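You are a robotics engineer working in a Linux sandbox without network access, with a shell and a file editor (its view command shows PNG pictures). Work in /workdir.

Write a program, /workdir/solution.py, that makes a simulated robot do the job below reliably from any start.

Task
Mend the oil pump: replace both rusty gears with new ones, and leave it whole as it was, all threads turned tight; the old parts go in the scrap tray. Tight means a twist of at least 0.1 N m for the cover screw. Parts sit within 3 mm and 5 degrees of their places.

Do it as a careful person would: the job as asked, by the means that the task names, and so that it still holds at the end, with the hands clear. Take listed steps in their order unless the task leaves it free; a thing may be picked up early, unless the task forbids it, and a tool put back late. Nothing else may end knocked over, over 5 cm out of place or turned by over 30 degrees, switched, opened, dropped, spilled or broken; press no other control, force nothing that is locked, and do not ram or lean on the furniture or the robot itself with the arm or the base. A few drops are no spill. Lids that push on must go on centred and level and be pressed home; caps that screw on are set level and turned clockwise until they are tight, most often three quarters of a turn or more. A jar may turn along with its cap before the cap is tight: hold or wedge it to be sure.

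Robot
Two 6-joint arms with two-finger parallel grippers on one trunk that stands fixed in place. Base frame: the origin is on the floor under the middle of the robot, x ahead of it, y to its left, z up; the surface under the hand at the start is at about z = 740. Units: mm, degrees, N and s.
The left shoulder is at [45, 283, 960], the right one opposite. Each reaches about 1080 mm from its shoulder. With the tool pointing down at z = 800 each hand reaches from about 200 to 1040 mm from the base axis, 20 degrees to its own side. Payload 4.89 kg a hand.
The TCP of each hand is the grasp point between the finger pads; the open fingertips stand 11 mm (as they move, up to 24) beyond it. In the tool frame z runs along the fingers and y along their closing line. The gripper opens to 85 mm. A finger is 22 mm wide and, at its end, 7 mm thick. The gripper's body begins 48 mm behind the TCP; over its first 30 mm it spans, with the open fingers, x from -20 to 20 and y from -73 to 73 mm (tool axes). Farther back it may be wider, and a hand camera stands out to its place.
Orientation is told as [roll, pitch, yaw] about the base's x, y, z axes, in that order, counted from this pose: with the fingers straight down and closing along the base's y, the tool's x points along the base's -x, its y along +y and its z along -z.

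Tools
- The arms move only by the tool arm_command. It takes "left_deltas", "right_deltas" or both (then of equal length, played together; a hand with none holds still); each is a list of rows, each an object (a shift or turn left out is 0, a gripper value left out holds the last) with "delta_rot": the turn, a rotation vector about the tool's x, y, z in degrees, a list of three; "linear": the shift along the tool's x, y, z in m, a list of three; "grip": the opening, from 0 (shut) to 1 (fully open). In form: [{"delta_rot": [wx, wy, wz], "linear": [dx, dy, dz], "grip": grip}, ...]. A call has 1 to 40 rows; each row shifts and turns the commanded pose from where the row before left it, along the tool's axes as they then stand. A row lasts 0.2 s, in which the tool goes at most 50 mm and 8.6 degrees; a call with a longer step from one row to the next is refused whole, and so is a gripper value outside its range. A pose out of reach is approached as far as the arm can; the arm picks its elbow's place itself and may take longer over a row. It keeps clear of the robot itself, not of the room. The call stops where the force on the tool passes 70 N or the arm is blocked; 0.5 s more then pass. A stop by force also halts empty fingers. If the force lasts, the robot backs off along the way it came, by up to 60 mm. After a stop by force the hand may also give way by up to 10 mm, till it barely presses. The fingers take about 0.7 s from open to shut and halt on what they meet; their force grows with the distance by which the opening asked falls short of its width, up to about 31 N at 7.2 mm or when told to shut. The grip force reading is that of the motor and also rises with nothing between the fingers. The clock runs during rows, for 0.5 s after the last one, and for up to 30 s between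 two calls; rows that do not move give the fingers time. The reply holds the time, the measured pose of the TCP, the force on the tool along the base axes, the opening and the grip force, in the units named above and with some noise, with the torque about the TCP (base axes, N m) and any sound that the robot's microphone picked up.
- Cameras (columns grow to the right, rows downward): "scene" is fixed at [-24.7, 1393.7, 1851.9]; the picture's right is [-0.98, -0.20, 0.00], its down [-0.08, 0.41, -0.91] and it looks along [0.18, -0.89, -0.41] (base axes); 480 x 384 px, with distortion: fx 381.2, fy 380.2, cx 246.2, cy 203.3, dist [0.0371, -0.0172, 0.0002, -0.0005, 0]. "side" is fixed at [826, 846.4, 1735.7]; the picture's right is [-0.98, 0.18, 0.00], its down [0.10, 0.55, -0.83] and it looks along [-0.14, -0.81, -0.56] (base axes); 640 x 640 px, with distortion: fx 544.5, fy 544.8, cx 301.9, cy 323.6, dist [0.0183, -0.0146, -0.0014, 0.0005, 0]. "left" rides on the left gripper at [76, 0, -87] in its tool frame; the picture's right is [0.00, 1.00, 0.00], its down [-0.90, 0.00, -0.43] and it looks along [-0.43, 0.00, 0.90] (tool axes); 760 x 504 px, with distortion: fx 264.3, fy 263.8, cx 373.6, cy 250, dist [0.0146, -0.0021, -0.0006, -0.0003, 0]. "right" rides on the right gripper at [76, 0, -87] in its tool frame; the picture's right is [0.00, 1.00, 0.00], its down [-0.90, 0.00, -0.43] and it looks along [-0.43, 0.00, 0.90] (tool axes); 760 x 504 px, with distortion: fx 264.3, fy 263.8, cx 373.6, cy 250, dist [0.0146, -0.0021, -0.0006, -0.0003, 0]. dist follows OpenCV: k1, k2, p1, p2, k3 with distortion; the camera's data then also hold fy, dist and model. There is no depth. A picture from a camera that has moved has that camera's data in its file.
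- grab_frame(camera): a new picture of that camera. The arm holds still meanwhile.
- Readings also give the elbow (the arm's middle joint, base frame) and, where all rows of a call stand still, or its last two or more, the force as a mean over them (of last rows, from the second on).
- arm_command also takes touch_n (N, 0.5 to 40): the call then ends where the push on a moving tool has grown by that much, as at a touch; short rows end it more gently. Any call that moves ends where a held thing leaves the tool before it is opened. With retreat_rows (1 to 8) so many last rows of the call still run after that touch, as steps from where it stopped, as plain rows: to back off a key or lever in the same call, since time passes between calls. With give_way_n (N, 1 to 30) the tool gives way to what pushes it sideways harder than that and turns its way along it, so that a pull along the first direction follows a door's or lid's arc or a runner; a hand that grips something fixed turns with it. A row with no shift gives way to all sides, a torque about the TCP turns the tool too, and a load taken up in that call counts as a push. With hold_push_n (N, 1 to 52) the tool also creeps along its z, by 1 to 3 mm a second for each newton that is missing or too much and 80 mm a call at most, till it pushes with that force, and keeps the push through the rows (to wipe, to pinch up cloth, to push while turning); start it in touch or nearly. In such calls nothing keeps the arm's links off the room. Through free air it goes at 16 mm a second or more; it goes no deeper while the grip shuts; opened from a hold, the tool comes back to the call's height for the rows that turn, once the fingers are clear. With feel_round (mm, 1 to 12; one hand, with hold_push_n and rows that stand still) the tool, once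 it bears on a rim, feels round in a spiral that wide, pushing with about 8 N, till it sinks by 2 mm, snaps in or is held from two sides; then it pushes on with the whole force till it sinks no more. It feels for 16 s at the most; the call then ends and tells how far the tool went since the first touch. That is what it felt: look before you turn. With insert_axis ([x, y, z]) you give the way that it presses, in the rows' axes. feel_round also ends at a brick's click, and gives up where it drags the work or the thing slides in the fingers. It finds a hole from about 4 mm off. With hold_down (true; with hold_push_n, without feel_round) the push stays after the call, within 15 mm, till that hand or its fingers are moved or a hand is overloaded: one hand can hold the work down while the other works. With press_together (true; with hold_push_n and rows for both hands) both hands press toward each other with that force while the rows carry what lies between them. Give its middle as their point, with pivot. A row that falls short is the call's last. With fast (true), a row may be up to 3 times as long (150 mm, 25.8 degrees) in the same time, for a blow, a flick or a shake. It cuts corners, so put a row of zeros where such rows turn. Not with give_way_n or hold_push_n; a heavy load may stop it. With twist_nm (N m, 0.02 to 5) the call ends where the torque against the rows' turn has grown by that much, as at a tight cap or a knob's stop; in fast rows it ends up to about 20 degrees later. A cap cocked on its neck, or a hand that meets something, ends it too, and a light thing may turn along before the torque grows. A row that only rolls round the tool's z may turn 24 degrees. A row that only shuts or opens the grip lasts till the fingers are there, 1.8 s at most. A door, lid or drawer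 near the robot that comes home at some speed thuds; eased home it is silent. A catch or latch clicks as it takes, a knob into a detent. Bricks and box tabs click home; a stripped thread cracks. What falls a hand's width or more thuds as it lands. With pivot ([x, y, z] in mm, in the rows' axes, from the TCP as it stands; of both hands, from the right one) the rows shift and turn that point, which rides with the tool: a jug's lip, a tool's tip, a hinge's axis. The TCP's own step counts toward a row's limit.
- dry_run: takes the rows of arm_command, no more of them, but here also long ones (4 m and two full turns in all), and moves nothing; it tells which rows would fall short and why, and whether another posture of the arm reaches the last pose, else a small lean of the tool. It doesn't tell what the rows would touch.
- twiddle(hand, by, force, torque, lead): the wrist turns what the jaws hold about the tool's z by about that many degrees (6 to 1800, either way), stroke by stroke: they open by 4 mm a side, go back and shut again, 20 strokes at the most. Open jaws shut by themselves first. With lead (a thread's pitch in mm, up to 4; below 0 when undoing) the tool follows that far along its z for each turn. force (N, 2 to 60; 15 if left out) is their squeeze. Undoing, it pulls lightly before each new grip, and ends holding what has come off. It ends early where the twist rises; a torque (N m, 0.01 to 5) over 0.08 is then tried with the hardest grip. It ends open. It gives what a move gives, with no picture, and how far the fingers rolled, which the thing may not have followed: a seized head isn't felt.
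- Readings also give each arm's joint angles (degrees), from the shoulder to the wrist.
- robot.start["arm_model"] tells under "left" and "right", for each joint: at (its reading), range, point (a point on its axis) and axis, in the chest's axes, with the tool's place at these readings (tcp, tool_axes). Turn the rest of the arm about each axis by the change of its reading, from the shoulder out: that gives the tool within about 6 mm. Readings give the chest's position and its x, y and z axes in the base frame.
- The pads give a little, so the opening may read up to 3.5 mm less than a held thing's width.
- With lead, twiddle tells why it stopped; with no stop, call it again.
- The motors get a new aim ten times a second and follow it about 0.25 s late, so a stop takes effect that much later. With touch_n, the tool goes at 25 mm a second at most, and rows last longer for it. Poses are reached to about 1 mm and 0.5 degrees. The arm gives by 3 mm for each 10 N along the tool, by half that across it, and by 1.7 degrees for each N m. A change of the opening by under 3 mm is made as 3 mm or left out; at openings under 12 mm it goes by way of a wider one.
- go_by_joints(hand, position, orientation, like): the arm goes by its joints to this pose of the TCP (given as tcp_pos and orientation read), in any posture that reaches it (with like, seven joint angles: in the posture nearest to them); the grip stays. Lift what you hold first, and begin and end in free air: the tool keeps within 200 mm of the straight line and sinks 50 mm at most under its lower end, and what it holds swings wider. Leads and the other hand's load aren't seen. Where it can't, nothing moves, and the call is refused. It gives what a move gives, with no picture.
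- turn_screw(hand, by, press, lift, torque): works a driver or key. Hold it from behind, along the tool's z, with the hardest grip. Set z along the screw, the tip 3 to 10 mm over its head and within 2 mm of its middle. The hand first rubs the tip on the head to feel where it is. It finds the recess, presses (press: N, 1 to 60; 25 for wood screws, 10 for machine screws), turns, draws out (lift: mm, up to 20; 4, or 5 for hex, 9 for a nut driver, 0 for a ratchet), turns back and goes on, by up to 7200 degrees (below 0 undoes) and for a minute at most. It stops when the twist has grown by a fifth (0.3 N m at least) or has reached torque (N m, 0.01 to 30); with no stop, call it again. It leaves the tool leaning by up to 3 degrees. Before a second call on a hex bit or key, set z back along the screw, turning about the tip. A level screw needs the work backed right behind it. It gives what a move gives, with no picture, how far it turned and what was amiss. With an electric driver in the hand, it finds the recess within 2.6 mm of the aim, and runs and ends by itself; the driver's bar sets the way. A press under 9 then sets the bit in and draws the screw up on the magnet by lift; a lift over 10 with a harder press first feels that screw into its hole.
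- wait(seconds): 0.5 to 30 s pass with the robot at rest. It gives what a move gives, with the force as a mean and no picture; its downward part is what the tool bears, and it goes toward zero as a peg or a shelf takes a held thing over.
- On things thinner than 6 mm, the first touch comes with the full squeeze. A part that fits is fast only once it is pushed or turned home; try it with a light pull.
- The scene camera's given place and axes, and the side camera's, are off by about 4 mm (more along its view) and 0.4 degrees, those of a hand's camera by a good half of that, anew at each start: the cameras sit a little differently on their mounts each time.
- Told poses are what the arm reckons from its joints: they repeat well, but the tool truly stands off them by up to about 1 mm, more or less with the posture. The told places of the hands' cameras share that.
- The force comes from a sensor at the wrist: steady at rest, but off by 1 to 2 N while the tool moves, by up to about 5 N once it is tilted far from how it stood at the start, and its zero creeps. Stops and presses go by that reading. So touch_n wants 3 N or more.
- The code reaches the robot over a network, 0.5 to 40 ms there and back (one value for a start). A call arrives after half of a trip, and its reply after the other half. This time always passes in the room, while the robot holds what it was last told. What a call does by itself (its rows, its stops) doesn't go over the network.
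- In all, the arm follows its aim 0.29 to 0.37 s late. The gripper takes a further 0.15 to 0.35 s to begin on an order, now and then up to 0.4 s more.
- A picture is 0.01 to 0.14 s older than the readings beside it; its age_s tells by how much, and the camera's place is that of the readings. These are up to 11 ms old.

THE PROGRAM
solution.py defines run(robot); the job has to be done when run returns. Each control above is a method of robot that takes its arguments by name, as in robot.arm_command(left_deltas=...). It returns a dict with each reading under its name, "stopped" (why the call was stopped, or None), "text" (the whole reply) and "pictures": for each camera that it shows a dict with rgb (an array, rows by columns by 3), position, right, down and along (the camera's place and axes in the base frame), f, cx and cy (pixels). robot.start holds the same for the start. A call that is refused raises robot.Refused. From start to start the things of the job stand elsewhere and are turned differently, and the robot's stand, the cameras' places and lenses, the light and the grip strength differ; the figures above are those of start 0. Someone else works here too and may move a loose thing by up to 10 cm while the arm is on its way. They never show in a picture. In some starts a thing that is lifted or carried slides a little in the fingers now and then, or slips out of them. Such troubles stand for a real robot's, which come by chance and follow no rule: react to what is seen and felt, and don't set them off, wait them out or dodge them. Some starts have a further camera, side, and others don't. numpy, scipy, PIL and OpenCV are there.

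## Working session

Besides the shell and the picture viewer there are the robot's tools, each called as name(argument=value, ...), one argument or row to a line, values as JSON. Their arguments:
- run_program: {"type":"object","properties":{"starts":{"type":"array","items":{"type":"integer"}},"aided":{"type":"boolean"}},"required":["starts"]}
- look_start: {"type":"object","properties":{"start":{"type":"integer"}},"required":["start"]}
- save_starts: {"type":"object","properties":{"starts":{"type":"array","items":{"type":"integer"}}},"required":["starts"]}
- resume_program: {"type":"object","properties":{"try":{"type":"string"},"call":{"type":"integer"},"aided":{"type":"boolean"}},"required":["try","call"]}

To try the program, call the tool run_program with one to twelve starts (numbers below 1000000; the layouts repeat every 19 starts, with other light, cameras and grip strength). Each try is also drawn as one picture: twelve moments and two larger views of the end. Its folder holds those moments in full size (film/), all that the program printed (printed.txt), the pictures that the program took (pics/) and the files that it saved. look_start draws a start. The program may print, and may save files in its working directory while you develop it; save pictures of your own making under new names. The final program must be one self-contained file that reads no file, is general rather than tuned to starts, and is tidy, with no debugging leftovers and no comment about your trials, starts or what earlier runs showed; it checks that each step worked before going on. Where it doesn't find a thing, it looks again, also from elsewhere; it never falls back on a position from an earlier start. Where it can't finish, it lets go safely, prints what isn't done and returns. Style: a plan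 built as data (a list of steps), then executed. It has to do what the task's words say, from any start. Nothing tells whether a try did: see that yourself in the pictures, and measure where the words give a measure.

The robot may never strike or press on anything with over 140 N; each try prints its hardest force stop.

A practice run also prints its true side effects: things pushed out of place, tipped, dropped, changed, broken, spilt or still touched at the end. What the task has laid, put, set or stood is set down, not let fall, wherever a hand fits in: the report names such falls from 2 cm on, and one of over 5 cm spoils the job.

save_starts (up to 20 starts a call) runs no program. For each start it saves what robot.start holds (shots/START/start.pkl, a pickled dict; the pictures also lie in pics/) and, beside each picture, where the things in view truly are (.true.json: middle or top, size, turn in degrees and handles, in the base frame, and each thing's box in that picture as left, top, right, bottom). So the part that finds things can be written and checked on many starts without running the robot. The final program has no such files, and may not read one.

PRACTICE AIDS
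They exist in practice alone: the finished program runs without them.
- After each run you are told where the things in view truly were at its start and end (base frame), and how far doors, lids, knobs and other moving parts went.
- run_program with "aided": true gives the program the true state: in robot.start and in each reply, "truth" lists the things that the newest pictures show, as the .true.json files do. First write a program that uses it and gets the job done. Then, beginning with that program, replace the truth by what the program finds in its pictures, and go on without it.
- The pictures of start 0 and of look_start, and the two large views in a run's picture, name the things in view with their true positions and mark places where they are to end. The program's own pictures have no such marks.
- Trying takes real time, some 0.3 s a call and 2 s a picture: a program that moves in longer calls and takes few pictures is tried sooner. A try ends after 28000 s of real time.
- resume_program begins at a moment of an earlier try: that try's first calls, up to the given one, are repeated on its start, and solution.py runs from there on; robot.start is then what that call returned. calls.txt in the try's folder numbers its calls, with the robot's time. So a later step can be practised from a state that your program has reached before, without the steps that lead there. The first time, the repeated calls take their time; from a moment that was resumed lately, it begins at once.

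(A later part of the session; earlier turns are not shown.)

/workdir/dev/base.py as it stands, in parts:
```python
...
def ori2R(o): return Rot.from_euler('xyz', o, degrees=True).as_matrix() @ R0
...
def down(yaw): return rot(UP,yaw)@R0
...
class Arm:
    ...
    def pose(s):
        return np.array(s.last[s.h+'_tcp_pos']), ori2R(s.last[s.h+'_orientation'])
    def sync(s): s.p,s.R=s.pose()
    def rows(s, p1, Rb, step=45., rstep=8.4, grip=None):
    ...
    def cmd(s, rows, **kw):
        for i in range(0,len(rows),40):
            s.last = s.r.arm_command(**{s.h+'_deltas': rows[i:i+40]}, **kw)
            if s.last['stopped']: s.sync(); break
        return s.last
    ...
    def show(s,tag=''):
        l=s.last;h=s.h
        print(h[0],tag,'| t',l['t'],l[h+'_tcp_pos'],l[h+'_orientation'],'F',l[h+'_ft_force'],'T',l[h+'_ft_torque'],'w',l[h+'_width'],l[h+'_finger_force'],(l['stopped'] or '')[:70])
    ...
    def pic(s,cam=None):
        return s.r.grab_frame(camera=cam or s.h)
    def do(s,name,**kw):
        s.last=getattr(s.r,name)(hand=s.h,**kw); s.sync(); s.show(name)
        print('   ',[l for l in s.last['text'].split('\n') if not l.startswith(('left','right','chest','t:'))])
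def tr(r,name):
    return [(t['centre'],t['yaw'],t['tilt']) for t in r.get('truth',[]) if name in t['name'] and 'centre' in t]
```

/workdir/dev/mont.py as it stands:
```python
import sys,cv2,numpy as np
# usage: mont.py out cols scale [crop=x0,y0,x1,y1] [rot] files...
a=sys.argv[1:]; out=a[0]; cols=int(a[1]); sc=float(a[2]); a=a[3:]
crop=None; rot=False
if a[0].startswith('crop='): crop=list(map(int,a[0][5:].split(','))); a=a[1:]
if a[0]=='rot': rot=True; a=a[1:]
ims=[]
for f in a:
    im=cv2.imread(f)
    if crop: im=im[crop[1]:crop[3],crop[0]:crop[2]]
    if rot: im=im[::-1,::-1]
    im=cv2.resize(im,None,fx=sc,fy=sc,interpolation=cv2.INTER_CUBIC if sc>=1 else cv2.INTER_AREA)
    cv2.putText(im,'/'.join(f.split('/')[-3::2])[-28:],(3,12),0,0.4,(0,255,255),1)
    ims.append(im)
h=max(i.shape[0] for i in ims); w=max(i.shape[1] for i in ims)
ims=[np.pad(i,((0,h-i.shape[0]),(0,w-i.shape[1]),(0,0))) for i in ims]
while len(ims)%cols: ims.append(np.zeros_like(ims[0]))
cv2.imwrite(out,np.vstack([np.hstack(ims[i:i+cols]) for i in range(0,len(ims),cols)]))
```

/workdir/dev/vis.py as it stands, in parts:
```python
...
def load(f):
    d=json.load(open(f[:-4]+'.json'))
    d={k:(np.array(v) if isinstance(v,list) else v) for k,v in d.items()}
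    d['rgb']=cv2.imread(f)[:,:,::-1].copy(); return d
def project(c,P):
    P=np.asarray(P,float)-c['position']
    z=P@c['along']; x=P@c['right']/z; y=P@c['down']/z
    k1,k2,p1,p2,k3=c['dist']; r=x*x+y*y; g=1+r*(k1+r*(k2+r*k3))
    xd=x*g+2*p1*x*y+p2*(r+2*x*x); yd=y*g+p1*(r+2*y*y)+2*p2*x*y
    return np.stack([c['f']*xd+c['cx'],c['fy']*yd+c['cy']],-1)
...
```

run_program(
  starts=[0],
  aided=true,
)

```text
start 0: the program crashed; ended at 31 s after 37 calls; force stops 0; side effects: pump driver is still touched; picture: runs/006_start0/film.png
truly, at the start (base frame, mm): new gear middle [673.0, 69.0, 768.0], turned 162.0 degrees; new gear middle [1073.0, 183.0, 768.0], turned 25.0 degrees; pump cover middle [796.0, 33.0, 810.0], turned -135.0 degrees; cover screw middle [808.0, 77.0, 800.0], turned -135.0 degrees; cover screw middle [841.0, 45.0, 800.0], turned -135.0 degrees; cover screw middle [768.0, 4.0, 800.0], turned -135.0 degrees; scrap tray top [618.0, -88.0, 744.0], turned -163.0 degrees; scrap tray middle [618.0, -88.0, 755.0], turned -163.0 degrees; screw block middle [739.0, 163.0, 747.0], turned -142.0 degrees; leaflet middle [943.0, -101.0, 873.0], turned -137.0 degrees
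truly, at the end (base frame, mm): new gear middle [673.0, 69.0, 768.0], turned 162.0 degrees; new gear middle [1073.0, 183.0, 768.0], turned 25.0 degrees; pump cover middle [796.0, 33.0, 810.0], turned -135.0 degrees; cover screw middle [808.0, 77.0, 800.0], turned -135.0 degrees; cover screw middle [841.0, 45.0, 800.0], turned -135.0 degrees; cover screw middle [768.0, 4.0, 800.0], turned -135.0 degrees; scrap tray top [618.0, -88.0, 744.0], turned -163.0 degrees; stubby screwdriver middle [805.0, 81.0, 864.0], turned 131.0 degrees; screw block middle [739.0, 163.0, 747.0], turned -142.0 degrees; gear block middle [950.0, 130.0, 755.0], turned -144.0 degrees; scrap tray middle [618.0, -88.0, 755.0], turned -163.0 degrees; leaflet middle [943.0, -101.0, 873.0], turned -137.0 degrees; precombustion cup middle [1011.0, 404.0, 749.0], turned -75.0 degrees
go [888.9 282.7 915.5] | t 7.0 [888.7, 282.4, 914.9] [0.3, -0.1, 39.9] F [-0.4, 0.0, -1.1] T [0.02, -0.07, 0.0] w 35.6 31.1 
l go [620.3  25.2 982.2] | t 11.3 [621.0, 25.7, 982.0] [-45.1, -69.9, -0.3] F [-2.7, 1.3, 4.6] T [0.55, 0.34, 0.22] w 35.6 30.1 
[12.0, 36.1, 0.0, 120.0, 229.0, 56.0, 4.8] [([618.0, 20.0, 955.0], 179.0, 76)]
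r go [554.4 -39.8 954. ] | t 14.9 [554.6, -39.5, 953.1] [45.6, -69.9, -0.7] F [1.3, 0.3, 2.3] T [-0.24, 0.25, 0.12] w 24.8 0.1 
[12.2, 37.2, 0.0, 130.3, 240.9, 56.6, 5.3]
r go [600.9   9.7 937.1] | t 16.2 [600.7, 9.9, 936.9] [45.5, -69.9, -0.5] F [0.8, 0.2, 2.2] T [-0.23, 0.21, 0.07] w 24.8 0.0 
r grip 0 | t 17.5 [601.2, 9.8, 936.5] [45.2, -70.0, -0.3] F [3.3, -0.5, 1.9] T [-0.27, 0.15, 0.14] w 6.1 29.8 
l grip 50 | t 18.9 [621.5, 26.1, 982.0] [-44.4, -70.1, -0.9] F [-3.8, 1.7, 5.0] T [0.5, 0.29, 0.3] w 50.4 0.1 
[([615.0, 22.0, 956.0], 167.0, 70)]
l go [625.6  18.9 978.1] | t 22.6 [626.3, 18.2, 977.4] [-14.4, 14.0, -46.8] F [-0.5, 0.1, -0.4] T [-0.03, -0.03, 0.01] w 50.4 0.1 
[([615.0, 22.0, 956.0], 167.0, 70)]
l grip 0 | t 24.6 [626.4, 18.1, 977.4] [-14.4, 14.0, -46.8] F [-0.8, 0.3, -0.5] T [-0.05, -0.12, 0.03] w 35.3 31.0 
r grip 25 | t 25.9 [600.9, 10.1, 936.6] [45.8, -70.3, -0.8] F [1.5, 0.1, 2.0] T [-0.2, 0.24, 0.15] w 24.8 0.0 
r go [547.7 -46.9 956.4] | t 27.2 [547.5, -46.7, 955.6] [45.7, -70.0, -0.5] F [1.5, 0.5, 0.9] T [-0.12, 0.14, 0.11] w 24.8 0.1 
69.61320066452026
l go [808  77 950] | t 28.9 [808.8, 76.0, 949.3] [-0.2, 0.0, -45.2] F [-1.7, 0.7, 1.0] T [-0.13, -0.26, 0.02] w 35.3 30.9 
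l go [808.   77.  888.5] | t 30.9 [807.4, 76.9, 888.8] [-0.2, 0.0, -45.2] F [-0.5, 0.3, 1.0] T [-0.07, -0.05, 0.0] w 35.3 31.0 
[([805.0, 81.0, 864.0], 131.0, 83)]
Traceback (most recent call last):
  File "solution.py", line 78, in run
    L.do('turn_screw',by=-1000,press=10); print(tr(L.pic(),'screw'))
    ~~~~^^^^^^^^^^^^^^^^^^^^^^^^^^^^^^^^
  File "solution.py", line 53, in do
    s.last=getattr(s.r,name)(hand=s.h,**kw); s.sync(); s.show(name)
           ~~~~~~~~~~~~~~~~~^^^^^^^^^^^^^^^
Refused: null is not a number from 0 to 20
```

```bash
cd /workdir; cut -c1-400 runs/006_start0/printed.txt; ls runs/006_start0/pics/*.png | xargs -n1 basename | tr '\n' ' '
```

```text
l go [888.9 282.7 835.5] | t 2.7 [888.6, 282.4, 835.7] [0.3, 0.0, 40.0] F [-1.2, 0.3, -0.1] T [-0.06, -0.2, 0.02] w 55.1 0.1 
l go [888.9 282.7 765.5] | t 4.0 [888.9, 282.5, 765.7] [0.3, -0.1, 39.9] F [-0.6, 1.0, 0.4] T [-0.17, -0.11, 0.0] w 55.1 0.1 
l grip 0 | t 5.5 [888.9, 282.5, 765.4] [0.2, -0.2, 39.9] F [0.2, 0.4, 0.8] T [-0.09, -0.04, 0.02] w 35.6 30.1 
l go [888.9 282.7 915.5] | t 7.0 [888.7, 282.4, 914.9] [0.3, -0.1, 39.9] F [-0.4, 0.0, -1.1] T [0.02, -0.07, 0.0] w 35.6 31.1 
l go [620.3  25.2 982.2] | t 11.3 [621.0, 25.7, 982.0] [-45.1, -69.9, -0.3] F [-2.7, 1.3, 4.6] T [0.55, 0.34, 0.22] w 35.6 30.1 
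[12.0, 36.1, 0.0, 120.0, 229.0, 56.0, 4.8] [([618.0, 20.0, 955.0], 179.0, 76)]
r go [554.4 -39.8 954. ] | t 14.9 [554.6, -39.5, 953.1] [45.6, -69.9, -0.7] F [1.3, 0.3, 2.3] T [-0.24, 0.25, 0.12] w 24.8 0.1 
[12.2, 37.2, 0.0, 130.3, 240.9, 56.6, 5.3]
r go [600.9   9.7 937.1] | t 16.2 [600.7, 9.9, 936.9] [45.5, -69.9, -0.5] F [0.8, 0.2, 2.2] T [-0.23, 0.21, 0.07] w 24.8 0.0 
r grip 0 | t 17.5 [601.2, 9.8, 936.5] [45.2, -70.0, -0.3] F [3.3, -0.5, 1.9] T [-0.27, 0.15, 0.14] w 6.1 29.8 
l grip 50 | t 18.9 [621.5, 26.1, 982.0] [-44.4, -70.1, -0.9] F [-3.8, 1.7, 5.0] T [0.5, 0.29, 0.3] w 50.4 0.1 
[([615.0, 22.0, 956.0], 167.0, 70)]
l go [625.6  18.9 978.1] | t 22.6 [626.3, 18.2, 977.4] [-14.4, 14.0, -46.8] F [-0.5, 0.1, -0.4] T [-0.03, -0.03, 0.01] w 50.4 0.1 
[([615.0, 22.0, 956.0], 167.0, 70)]
l grip 0 | t 24.6 [626.4, 18.1, 977.4] [-14.4, 14.0, -46.8] F [-0.8, 0.3, -0.5] T [-0.05, -0.12, 0.03] w 35.3 31.0 
r grip 25 | t 25.9 [600.9, 10.1, 936.6] [45.8, -70.3, -0.8] F [1.5, 0.1, 2.0] T [-0.2, 0.24, 0.15] w 24.8 0.0 
r go [547.7 -46.9 956.4] | t 27.2 [547.5, -46.7, 955.6] [45.7, -70.0, -0.5] F [1.5, 0.5, 0.9] T [-0.12, 0.14, 0.11] w 24.8 0.1 
69.61320066452026
l go [808  77 950] | t 28.9 [808.8, 76.0, 949.3] [-0.2, 0.0, -45.2] F [-1.7, 0.7, 1.0] T [-0.13, -0.26, 0.02] w 35.3 30.9 
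l go [808.   77.  888.5] | t 30.9 [807.4, 76.9, 888.8] [-0.2, 0.0, -45.2] F [-0.5, 0.3, 1.0] T [-0.07, -0.05, 0.0] w 35.3 31.0 
[([805.0, 81.0, 864.0], 131.0, 83)]
Traceback (most recent call last):
  File "solution.py", line 78, in run
    L.do('turn_screw',by=-1000,press=10); print(tr(L.pic(),'screw'))
    ~~~~^^^^^^^^^^^^^^^^^^^^^^^^^^^^^^^^
  File "solution.py", line 53, in do
    s.last=getattr(s.r,name)(hand=s.h,**kw); s.sync(); s.show(name)
           ~~~~~~~~~~~~~~~~~^^^^^^^^^^^^^^^
Refused: null is not a number from 0 to 20
000_left.png 000_right.png 000_scene.png 000_side.png 002_left.png 006_left.png 011_left.png 014_right.png 015_side.png 017_right.png 020_right.png 021_left.png 023_side.png 027_left.png 029_left.png 030_right.png 032_right.png 033_left.png 035_right.png 036_side.png 041_left.png 
```

```bash
cd /workdir; P=runs/006_start0/pics; python3 dev/mont.py /tmp/a.png 3 1.25 crop=180,110,580,430 $P/006_left.png $P/011_left.png $P/014_right.png $P/020_right.png $P/021_left.png $P/027_left.png $P/029_left.png $P/033_left.png $P/035_right.png $P/041_left.png $P/023_side.png $P/036_side.png
```

```text
(no output)
```

View /tmp/a.png

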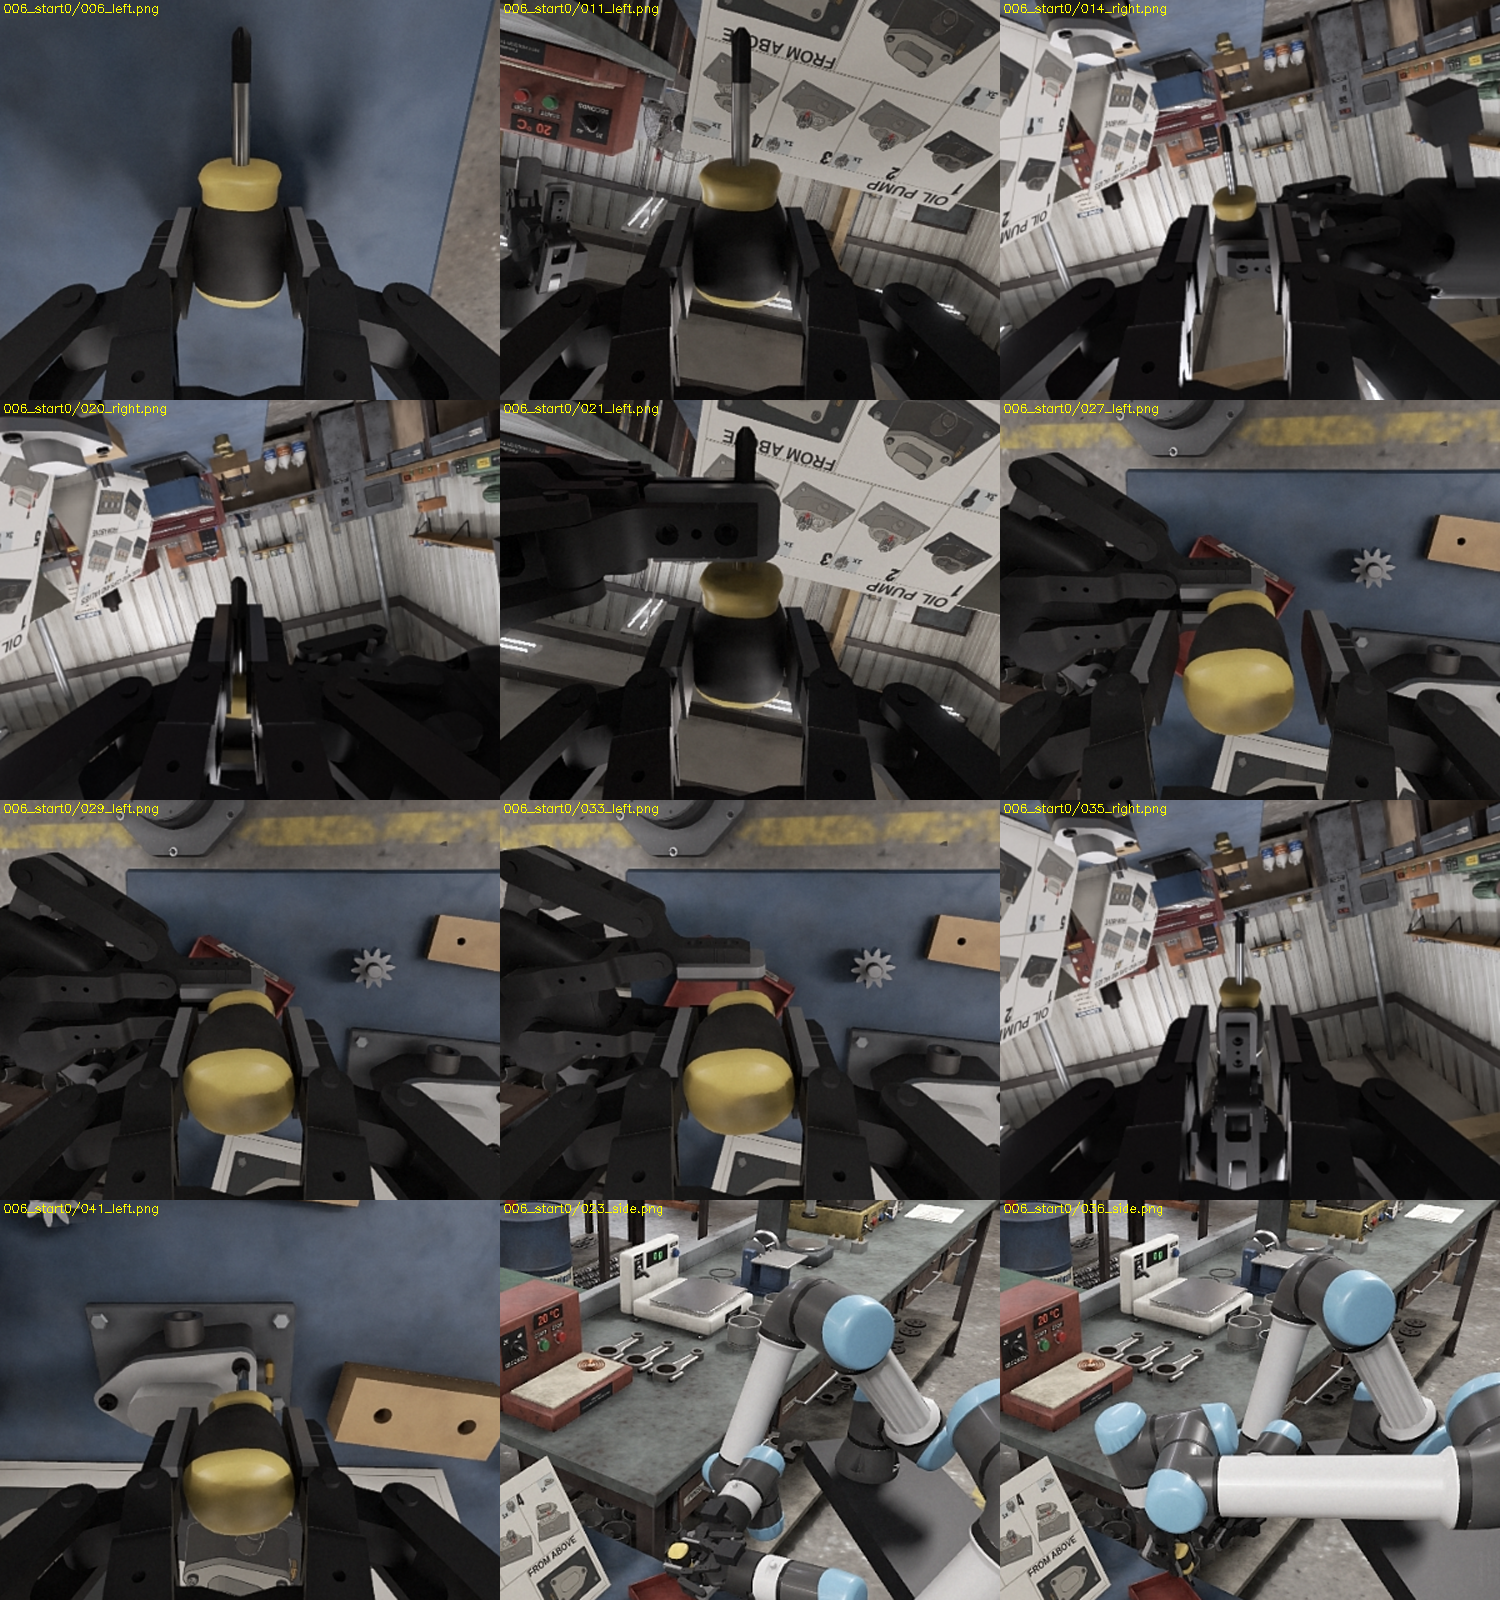

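```bash
cd /workdir; tail -3 runs/006_start0/calls.txt; cat > dev/e6.py <<'EOF'
def run(robot):
    L=Arm(robot,'left'); t0=time.time()
    L.show()
    L.do('turn_screw',by=-1000,press=10,lift=4,torque=1.0); print(tr(L.pic(),'screw'))
    print(time.time()-t0)
    L.do('turn_screw',by=-2400,press=10,lift=4,torque=1.0); print(tr(L.pic(),'screw'))
    print(time.time()-t0)
EOF
cat dev/base.py dev/e6.py > solution.py
```

```text
34 30.0 s arm_command
35 30.9 s arm_command
36 30.9 s grab_frame
```

resume_program(
  try="006_start0",
  call=35,
  aided=true,
)

```text
start 0: the program ran to its end; ended at 157 s after 4 calls; force stops 0; side effects: pump driver is still touched; picture: runs/007_start0/film.png
truly, at the start (base frame, mm): new gear middle [673.0, 69.0, 768.0], turned 162.0 degrees; new gear middle [1073.0, 183.0, 768.0], turned 25.0 degrees; pump cover middle [796.0, 33.0, 810.0], turned -135.0 degrees; cover screw middle [808.0, 77.0, 800.0], turned -135.0 degrees; cover screw middle [841.0, 45.0, 800.0], turned -135.0 degrees; cover screw middle [768.0, 4.0, 800.0], turned -135.0 degrees; scrap tray top [618.0, -88.0, 744.0], turned -163.0 degrees; scrap tray middle [618.0, -88.0, 755.0], turned -163.0 degrees; screw block middle [739.0, 163.0, 747.0], turned -142.0 degrees; leaflet middle [943.0, -101.0, 873.0], turned -137.0 degrees
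truly, at the end (base frame, mm): new gear middle [673.0, 69.0, 768.0], turned 162.0 degrees; new gear middle [1073.0, 183.0, 768.0], turned 25.0 degrees; pump cover middle [796.0, 33.0, 810.0], turned -135.0 degrees; cover screw middle [808.0, 77.0, 800.0], turned -50.0 degrees; cover screw middle [841.0, 45.0, 800.0], turned -135.0 degrees; cover screw middle [768.0, 4.0, 800.0], turned -135.0 degrees; scrap tray top [618.0, -88.0, 744.0], turned -163.0 degrees; stubby screwdriver middle [802.0, 81.0, 858.0], turned 134.0 degrees; screw block middle [739.0, 163.0, 747.0], turned -142.0 degrees; gear block middle [950.0, 130.0, 755.0], turned -144.0 degrees; scrap tray middle [618.0, -88.0, 755.0], turned -163.0 degrees; leaflet middle [943.0, -101.0, 873.0], turned -137.0 degrees; precombustion cup middle [1011.0, 404.0, 749.0], turned -75.0 degrees
l  | t 30.9 [807.4, 76.9, 888.9] [-0.2, 0.0, -45.2] F [-0.5, 0.3, 1.0] T [-0.07, -0.05, 0.0] w 35.3 31.1 
l turn_screw | t 93.6 [809.3, 79.3, 882.6] [-0.7, -1.6, -17.6] F [-0.4, 0.5, 0.0] T [-0.11, -0.1, 0.01] w 34.9 31.2 the bit has found no recess
    ['turned: 0.0', 'stopped: the bit has found no recess']
[([808.0, 77.0, 800.0], -93.0, 0), ([841.0, 45.0, 800.0], -135.0, 0), ([768.0, 4.0, 800.0], -135.0, 0), ([805.0, 81.0, 858.0], 162.0, 83), ([739.0, 163.0, 747.0], -142.0, 0)]
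120.68100500106812
l turn_screw | t 156.5 [805.8, 76.1, 882.6] [-0.1, -1.6, -40.6] F [-1.1, 0.6, 0.0] T [-0.11, -0.19, 0.0] w 34.9 31.0 the bit has found no recess
    ['turned: -51.0', 'stopped: the bit has found no recess']
[([808.0, 77.0, 800.0], -50.0, 0), ([841.0, 45.0, 800.0], -135.0, 0), ([768.0, 4.0, 800.0], -135.0, 0), ([802.0, 81.0, 858.0], 134.0, 81), ([739.0, 163.0, 747.0], -142.0, 0)]
230.03768825531006
```

```bash
cd /workdir; d=$(ls -d runs/* | tail -1); echo $d; cut -c1-700 $d/printed.txt; ls $d/pics/*.png | xargs -n1 basename | tr '\n' ' '
```

```text
runs/007_start0
l  | t 30.9 [807.4, 76.9, 888.9] [-0.2, 0.0, -45.2] F [-0.5, 0.3, 1.0] T [-0.07, -0.05, 0.0] w 35.3 31.1 
l turn_screw | t 93.6 [809.3, 79.3, 882.6] [-0.7, -1.6, -17.6] F [-0.4, 0.5, 0.0] T [-0.11, -0.1, 0.01] w 34.9 31.2 the bit has found no recess
    ['turned: 0.0', 'stopped: the bit has found no recess']
[([808.0, 77.0, 800.0], -93.0, 0), ([841.0, 45.0, 800.0], -135.0, 0), ([768.0, 4.0, 800.0], -135.0, 0), ([805.0, 81.0, 858.0], 162.0, 83), ([739.0, 163.0, 747.0], -142.0, 0)]
120.68100500106812
l turn_screw | t 156.5 [805.8, 76.1, 882.6] [-0.1, -1.6, -40.6] F [-1.1, 0.6, 0.0] T [-0.11, -0.19, 0.0] w 34.9 31.0 the bit has found no recess
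    ['turned: -51.0', 'stopped: the bit has found no recess']
[([808.0, 77.0, 800.0], -50.0, 0), ([841.0, 45.0, 800.0], -135.0, 0), ([768.0, 4.0, 800.0], -135.0, 0), ([802.0, 81.0, 858.0], 134.0, 81), ([739.0, 163.0, 747.0], -142.0, 0)]
230.03768825531006
044_left.png 047_left.png 
```

```bash
cd /workdir; P=runs/006_start0/pics; Q=runs/007_start0/pics; python3 dev/mont.py /tmp/a.png 3 5 crop=325,190,425,300 $P/041_left.png $Q/044_left.png $Q/047_left.png $P/035_right.png $P/014_right.png $P/017_right.png
```

```text
(no output)
```

View /tmp/a.png

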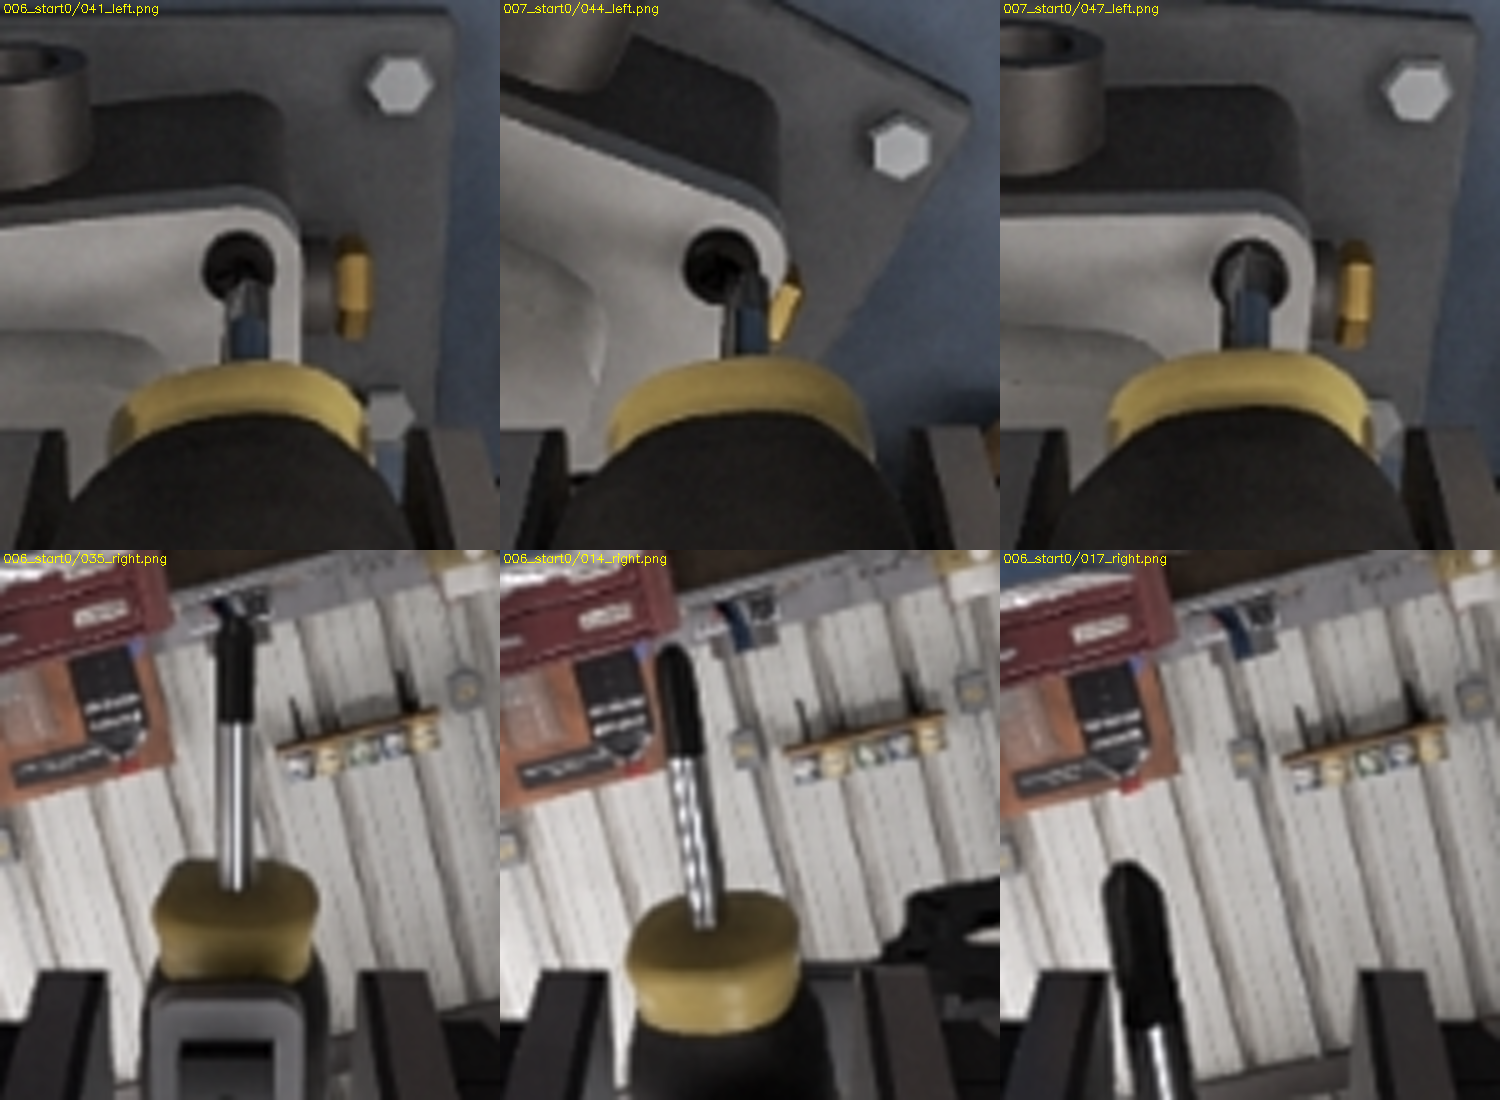

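```bash
cd /workdir; cat > /tmp/c.py <<'EOF'
import sys; sys.path.insert(0,'dev')
from vis import *
from scipy.optimize import least_squares
from scipy.spatial.transform import Rotation as Rot
from scipy import ndimage as ndi
np.set_printoptions(precision=2,suppress=True,linewidth=200)
fs=['002_start0/pics/%03d_left.png'%i for i in (2,4,7,9,11,13,16,23)]+['003_start0/pics/049_left.png','003_start0/pics/067_left.png','004_start0/pics/003_left.png']
S=np.array([[808,77,807.5],[841,45,807.5],[768,4,807.5]])
obs=[]
for f in fs:
    c=load('runs/'+f); g=c['rgb'].astype(float).mean(2)
    for k,P in enumerate(S):
        uv=project(c,P); r=5.5*264/((P-c['position'])@c['along'])
        if not(20<uv[0]<740 and 20<uv[1]<480): continue
        n=int(r*1.6+5); x0,y0=int(uv[0])-n,int(uv[1])-n
        w=cv2.resize(g[y0:y0+2*n+1,x0:x0+2*n+1],None,fx=4,fy=4,interpolation=cv2.INTER_CUBIC)
        m=ndi.binary_fill_holes(w<0.45*np.percentile(w,85)+5); m=ndi.binary_opening(m,iterations=3)
        lab,N=ndi.label(m)
        for i in range(1,N+1):
            ys,xs=np.nonzero(lab==i); a=len(ys)/16/(np.pi*r*r)
            if 0.7<a<1.5 and min(xs.min(),ys.min())>0 and max(xs.max(),ys.max())<w.shape[0]-1:
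                q=np.array([(xs.mean()+.5)/4-.5+x0,(ys.mean()+.5)/4-.5+y0]); obs.append((c,k,q,f,a))
def fix(c,x):
    A=np.column_stack([c['right'],c['down'],c['along']]); B=A@Rot.from_rotvec(x[3:6],degrees=True).as_matrix()
    return dict(c,position=c['position']+A@x[:3],right=B[:,0],down=B[:,1],along=B[:,2],f=c['f']*(1+x[6]/100),fy=c['fy']*(1+x[6]/100))
for pf in (100,0.3):
    def res(x):
        P=np.column_stack([x[7:13].reshape(3,2),[x[13]]*3])
        return np.concatenate([(project(fix(c,x),P[k])-q)/0.3 for c,k,q,f,a in obs]+[x[:3]/3,x[3:6]/0.4,[x[6]*pf]])
    r=least_squares(res,np.r_[np.zeros(7),S[:,:2].ravel(),807.5],loss='soft_l1')
    print(r.x, np.sqrt(np.diag(np.linalg.inv(r.jac.T@r.jac))))
    P=r.x[7:13].reshape(3,2); print(np.linalg.norm(P[0]-P[1]),np.linalg.norm(P[2]-P[:2].mean(0)))
    print(np.sqrt(np.mean(r.fun[:-7]**2))*.3)
for o,e in zip(obs,r.fun[:-7].reshape(-1,2)*.3): print(o[3][:3],o[3][-12:-9],o[1],round(o[4],2),e,end=' | ')
EOF
python3 /tmp/c.py
```

```text
[  0.82  -0.28  -4.13  -0.36   0.18   0.15  -0.   807.49  76.86 839.95  44.39 767.35   4.34 807.55] [0.24 0.21 0.2  0.07 0.06 0.03 0.01 0.14 0.16 0.14 0.18 0.12 0.17 0.28]
45.9087217665934 79.66159514791784
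0.2225053484152494
[  0.83  -0.28  -3.66  -0.33   0.18   0.15  -0.23 807.5   76.88 839.95  44.41 767.34   4.36 807.41] [0.24 0.21 1.11 0.09 0.06 0.03 0.54 0.14 0.17 0.14 0.18 0.12 0.17 0.44]
45.89962242067218 79.67646927468134
0.22393420104732475
002 002 0 0.81 [0.02 0.18] | 002 002 1 0.78 [0.1  0.18] | 002 002 2 0.84 [0.26 0.24] | 002 004 0 1.05 [-0.09  0.33] | 002 004 1 0.91 [-0.11  0.29] | 002 004 2 1.01 [0.06 0.15] | 002 007 0 1.09 [-0.15 -0.34] | 002 007 1 0.91 [-0.14 -0.2 ] | 002 007 2 1.15 [ 0.07 -0.54] | 002 009 0 1.15 [0.03 0.14] | 002 009 2 0.98 [ 0.49 -0.05] | 002 011 0 0.89 [-0.41 -0.13] | 002 011 1 0.88 [-0.24 -0.14] | 002 011 2 0.88 [-0.24 -0.1 ] | 002 013 0 0.93 [-0.05 -0.2 ] | 002 013 1 0.88 [ 0.1  -0.05] | 002 013 2 0.93 [ 0.1  -0.09] | 002 016 1 0.86 [ 0.09 -0.28] | 002 016 2 0.95 [ 0.01 -0.31] | 002 023 0 1.13 [0.06 0.04] | 002 023 1 1.09 [0.16 0.  ] | 003 049 0 0.93 [0.04 0.58] | 003 049 2 1.05 [-0.11  0.29] | 003 067 0 0.92 [0.24 0.4 ] | 003 067 2 1.06 [0.05 0.24] | 004 003 0 0.92 [-0.07 -0.17] | 004 003 1 0.92 [0.13 0.19] | 004 003 2 1.1 [-0.31 -0.28] | 
```

```bash
cd /workdir; sed -n 27,34p runs/006_start0/calls.txt; cat > dev/e7.py <<'EOF'
def run(robot):
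    L=Arm(robot,'left'); Rr=Arm(robot,'right'); t0=time.time()
    L.show(); Rr.show()
    Rr.pic()
    for a in (90,90,-90,-90,-90,90):
        L.cmd([dict(delta_rot=[0,0,a/4])]*4+[{}]); L.show(); Rr.pic()
    L.cmd([dict(linear=[0,0,-0.04])]*2); Rr.pic()
    print(time.time()-t0)
EOF
cat dev/base.py dev/e7.py > solution.py
```

```text
27 25.9 s arm_command
28 26.0 s grab_frame
29 26.0 s grab_frame
30 27.2 s arm_command
31 27.2 s grab_frame
32 27.2 s grab_frame
33 28.9 s arm_command
34 30.0 s arm_command
```

resume_program(
  try="006_start0",
  call=30,
  aided=true,
)

```text
start 0: the program ran to its end; ended at 38 s after 15 calls; force stops 0; side effects: pump driver is still touched; picture: runs/008_start0/film.png
truly, at the start (base frame, mm): new gear middle [673.0, 69.0, 768.0], turned 162.0 degrees; new gear middle [1073.0, 183.0, 768.0], turned 25.0 degrees; pump cover middle [796.0, 33.0, 810.0], turned -135.0 degrees; cover screw middle [808.0, 77.0, 800.0], turned -135.0 degrees; cover screw middle [841.0, 45.0, 800.0], turned -135.0 degrees; cover screw middle [768.0, 4.0, 800.0], turned -135.0 degrees; scrap tray top [618.0, -88.0, 744.0], turned -163.0 degrees; scrap tray middle [618.0, -88.0, 755.0], turned -163.0 degrees; screw block middle [739.0, 163.0, 747.0], turned -142.0 degrees; leaflet middle [943.0, -101.0, 873.0], turned -137.0 degrees
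truly, at the end (base frame, mm): new gear middle [673.0, 69.0, 768.0], turned 162.0 degrees; new gear middle [1073.0, 183.0, 768.0], turned 25.0 degrees; pump cover middle [796.0, 33.0, 810.0], turned -135.0 degrees; cover screw middle [808.0, 77.0, 800.0], turned -135.0 degrees; cover screw middle [841.0, 45.0, 800.0], turned -135.0 degrees; cover screw middle [768.0, 4.0, 800.0], turned -135.0 degrees; scrap tray top [618.0, -88.0, 744.0], turned -163.0 degrees; stubby screwdriver middle [640.0, 19.0, 1031.0], turned 174.0 degrees; scrap tray middle [618.0, -88.0, 755.0], turned -163.0 degrees; screw block middle [739.0, 163.0, 747.0], turned -142.0 degrees; leaflet middle [943.0, -101.0, 873.0], turned -137.0 degrees; gear block middle [950.0, 130.0, 755.0], turned -144.0 degrees
l  | t 27.2 [625.9, 17.9, 977.2] [-14.4, 14.0, -46.8] F [-1.0, -0.4, -0.6] T [0.02, -0.1, -0.03] w 35.3 31.1 
r  | t 27.2 [547.6, -46.8, 955.6] [45.7, -70.0, -0.5] F [1.5, 0.5, 0.9] T [-0.12, 0.14, 0.11] w 24.8 0.0 
l  | t 28.9 [626.1, 18.4, 977.2] [-14.5, -14.0, -133.2] F [0.2, -0.3, -0.2] T [0.03, 0.02, -0.02] w 35.3 31.2 
l  | t 30.2 [625.2, 16.8, 977.0] [5.3, -19.3, 163.2] F [-0.2, 0.4, -1.0] T [-0.06, 0.01, -0.01] w 35.3 30.6 
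l  | t 31.9 [625.7, 17.3, 976.7] [-19.4, -5.3, -105.2] F [-0.3, 0.2, -0.8] T [-0.05, 0.0, -0.01] w 35.3 30.6 
l  | t 33.6 [625.5, 17.2, 977.0] [-5.6, 19.1, -16.9] F [0.4, 0.6, -0.1] T [-0.11, 0.07, 0.03] w 35.3 31.0 
l  | t 35.3 [625.7, 16.9, 976.9] [19.5, 5.1, 74.8] F [0.5, 0.2, -0.8] T [-0.05, 0.1, 0.0] w 35.3 31.0 
l  | t 37.0 [625.5, 17.0, 976.9] [-5.5, 19.2, -17.0] F [-0.1, -1.1, -0.2] T [0.12, 0.0, -0.07] w 35.3 30.9 
32.135812282562256
```

```bash
cd /workdir; d=$(ls -d runs/* | tail -1); echo $d; cut -c1-200 $d/printed.txt; python3 dev/mont.py /tmp/a.png 4 4 crop=330,180,420,300 $d/pics/0*_right.png
```

```text
runs/008_start0
l  | t 27.2 [625.9, 17.9, 977.2] [-14.4, 14.0, -46.8] F [-1.0, -0.4, -0.6] T [0.02, -0.1, -0.03] w 35.3 31.1 
r  | t 27.2 [547.6, -46.8, 955.6] [45.7, -70.0, -0.5] F [1.5, 0.5, 0.9] T [-0.12, 0.14, 0.11] w 24.8 0.0 
l  | t 28.9 [626.1, 18.4, 977.2] [-14.5, -14.0, -133.2] F [0.2, -0.3, -0.2] T [0.03, 0.02, -0.02] w 35.3 31.2 
l  | t 30.2 [625.2, 16.8, 977.0] [5.3, -19.3, 163.2] F [-0.2, 0.4, -1.0] T [-0.06, 0.01, -0.01] w 35.3 30.6 
l  | t 31.9 [625.7, 17.3, 976.7] [-19.4, -5.3, -105.2] F [-0.3, 0.2, -0.8] T [-0.05, 0.0, -0.01] w 35.3 30.6 
l  | t 33.6 [625.5, 17.2, 977.0] [-5.6, 19.1, -16.9] F [0.4, 0.6, -0.1] T [-0.11, 0.07, 0.03] w 35.3 31.0 
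l  | t 35.3 [625.7, 16.9, 976.9] [19.5, 5.1, 74.8] F [0.5, 0.2, -0.8] T [-0.05, 0.1, 0.0] w 35.3 31.0 
l  | t 37.0 [625.5, 17.0, 976.9] [-5.5, 19.2, -17.0] F [-0.1, -1.1, -0.2] T [0.12, 0.0, -0.07] w 35.3 30.9 
32.135812282562256
```

View /tmp/a.png

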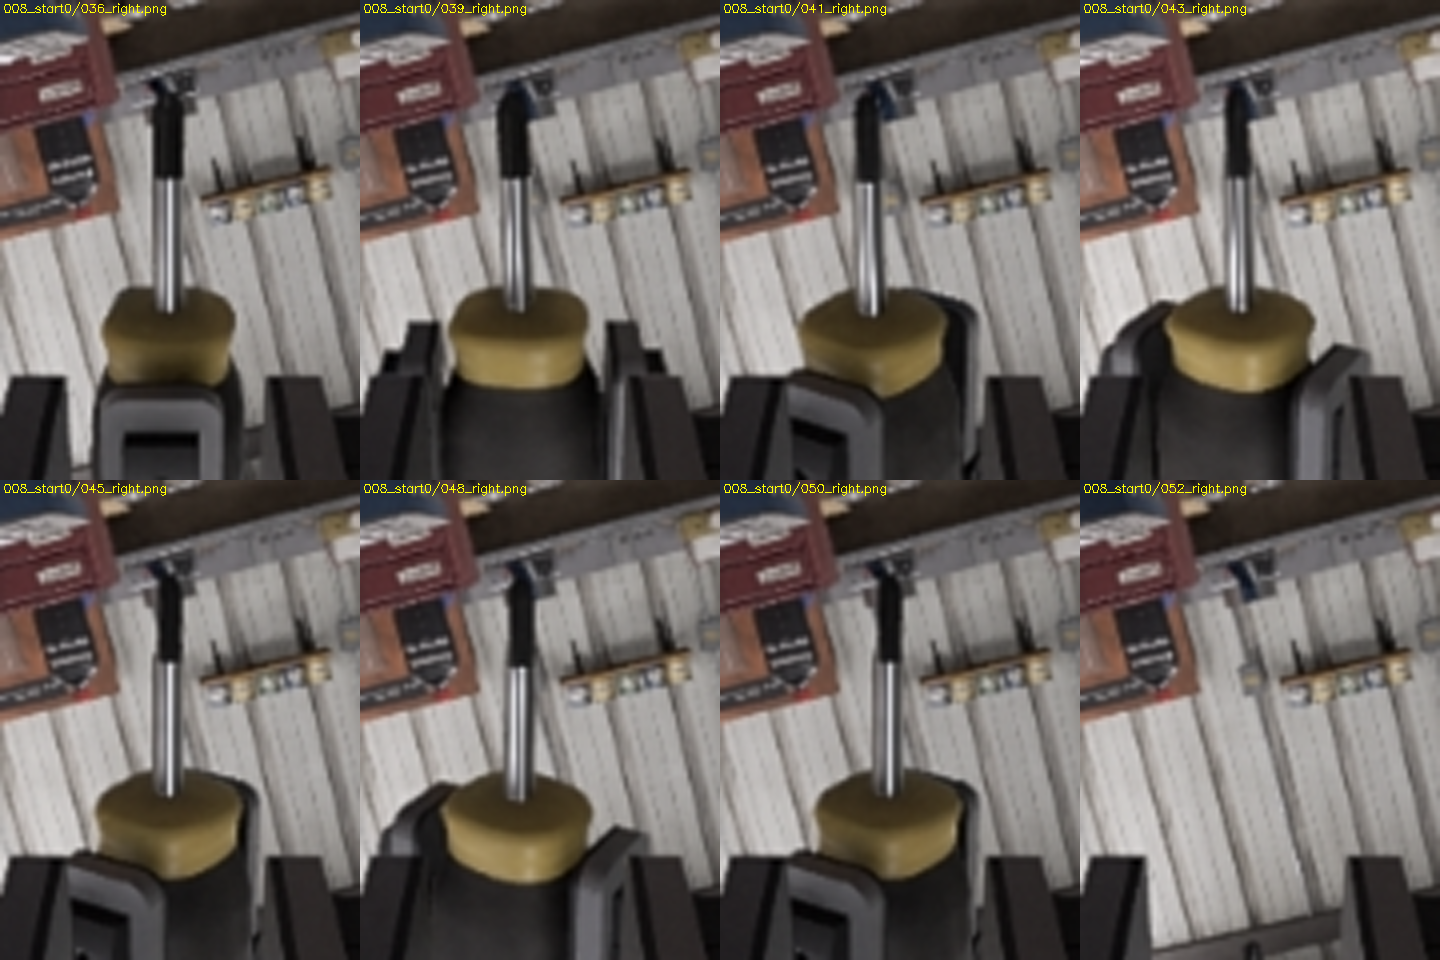

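```bash
cd /workdir; cat > /tmp/c.py <<'EOF'
import sys; sys.path.insert(0,'dev')
from vis import *
from base import *
from scipy.optimize import least_squares
P='runs/008_start0/pics/%03d_right.png'
poses=[([625.9, 17.9, 977.2],[-14.4, 14.0, -46.8]),([626.1, 18.4, 977.2],[-14.5, -14.0, -133.2]),([625.2, 16.8, 977.0],[5.3, -19.3, 163.2]),([625.7, 17.3, 976.7],[-19.4, -5.3, -105.2]),([625.5, 17.2, 977.0],[-5.6, 19.1, -16.9]),([625.7, 16.9, 976.9],[19.5, 5.1, 74.8]),([625.5, 17.0, 976.9],[-5.5, 19.2, -17.0])]
bg=load(P%52)['rgb'].astype(float)
A=[];b=[]
for i,(p,o) in zip((36,39,41,43,45,48,50),poses):
    c=load(P%i); R=ori2R(o); im=c['rgb'].astype(float)
    al=np.clip(1-im.mean(2)/bg.mean(2),0,1)[214:222,362:382].mean(0); al=np.clip(al/al.max()*1.2-.2,0,1)
    u=(al*np.arange(362,382)).sum()/al.sum()
    f=lambda t:project(c,p+R@t)
    t=np.array([0,0,63.]); u0=f(t)
    A.append([f(t+[1,0,0])[0]-u0[0],f(t+[0,1,0])[0]-u0[0],1]); b.append(u-u0[0]); print(u,u0,al.sum())
A=np.array(A);b=np.array(b);x=np.linalg.lstsq(A,b,rcond=None)[0];print(x,A@x-b)
EOF
python3 /tmp/c.py
```

```text
371.6255260358941 [371.47 217.49] 6.647743323953597
368.0395019172983 [371.47 217.15] 7.234899009935539
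366.45195581230263 [370.94 217.09] 5.980504937195414
368.905931330036 [370.75 216.71] 5.499697353596083
372.134131044242 [370.62 217.09] 5.558421252070691
369.89528562440086 [370.7  217.04] 5.747730937903604
372.06175151692804 [370.62 216.98] 5.54605134351836
[ 1.53  1.38 -1.5 ] [ 0.5  -0.    0.15 -0.3  -0.18 -0.06 -0.11]/tmp/c.py:11: RuntimeWarning: divide by zero encountered in divide
  al=np.clip(1-im.mean(2)/bg.mean(2),0,1)[214:222,362:382].mean(0); al=np.clip(al/al.max()*1.2-.2,0,1)
/tmp/c.py:11: RuntimeWarning: invalid value encountered in divide
  al=np.clip(1-im.mean(2)/bg.mean(2),0,1)[214:222,362:382].mean(0); al=np.clip(al/al.max()*1.2-.2,0,1)
```

```bash
cd /workdir; cat > dev/e8.py <<'EOF'
TIP=np.array([1.5,1.4,72.3])
def st(L,tag):
    p,R=L.pose(); l=L.last
    s=[t for t in tr(l,'cover screw') if abs(t[0][0]-808)<5]
    print(tag,'t',l['t'],'tip',p+R@TIP-[807.5,76.9,810],'yaw',l['left_orientation'],'F',l['left_ft_force'],'Tz',l['left_ft_torque'][2],s,(l['stopped'] or '')[:50])
def run(robot):
    L=Arm(robot,'left'); t0=time.time()
    A=np.array([807.5,76.9,810.])
    def at(yaw,off,**kw):
        R=down(yaw); L.cmd(L.rows(A+off-R@TIP,R,**kw))
    def press(n=8):
        L.cmd([dict(linear=[0,0,0.001])]*12+[{}]*2,touch_n=n); 
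    for yaw,dx in ((-45,0),(-25,0),(0,0),(-45,1.5),(-45,3),(-45,4.5)):
        L.sync(); at(yaw,[dx,0,3]); st(L,'above')
        press(); st(L,'pressed')
        L.cmd([dict(linear=[0,0,-0.005])])
    L.sync(); at(-45,[0,0,3]); press(); st(L,'pressed'); L.pic()
    L.cmd([dict(linear=[0,0,0.002])]+[{}]*2); st(L,'more')
    for k in range(4):
        L.cmd([dict(delta_rot=[0,0,-22.5],linear=[0,0,-0.0000625])]*2+[{}]*2,pivot=list(TIP)); st(L,'turn')
    L.pic()
    L.cmd([dict(delta_rot=[0,0,22.5],linear=[0,0,0.0000625])]*4+[{}]*2,pivot=list(TIP)); st(L,'turn')
    for k in range(10):
        L.cmd([dict(delta_rot=[0,0,5 if k>1 else 45/2])]*2+[{}]*2,pivot=list(TIP)); st(L,'turn')
    print(time.time()-t0)
EOF
cat dev/base.py dev/e8.py > solution.py
```

```text
(no output)
```

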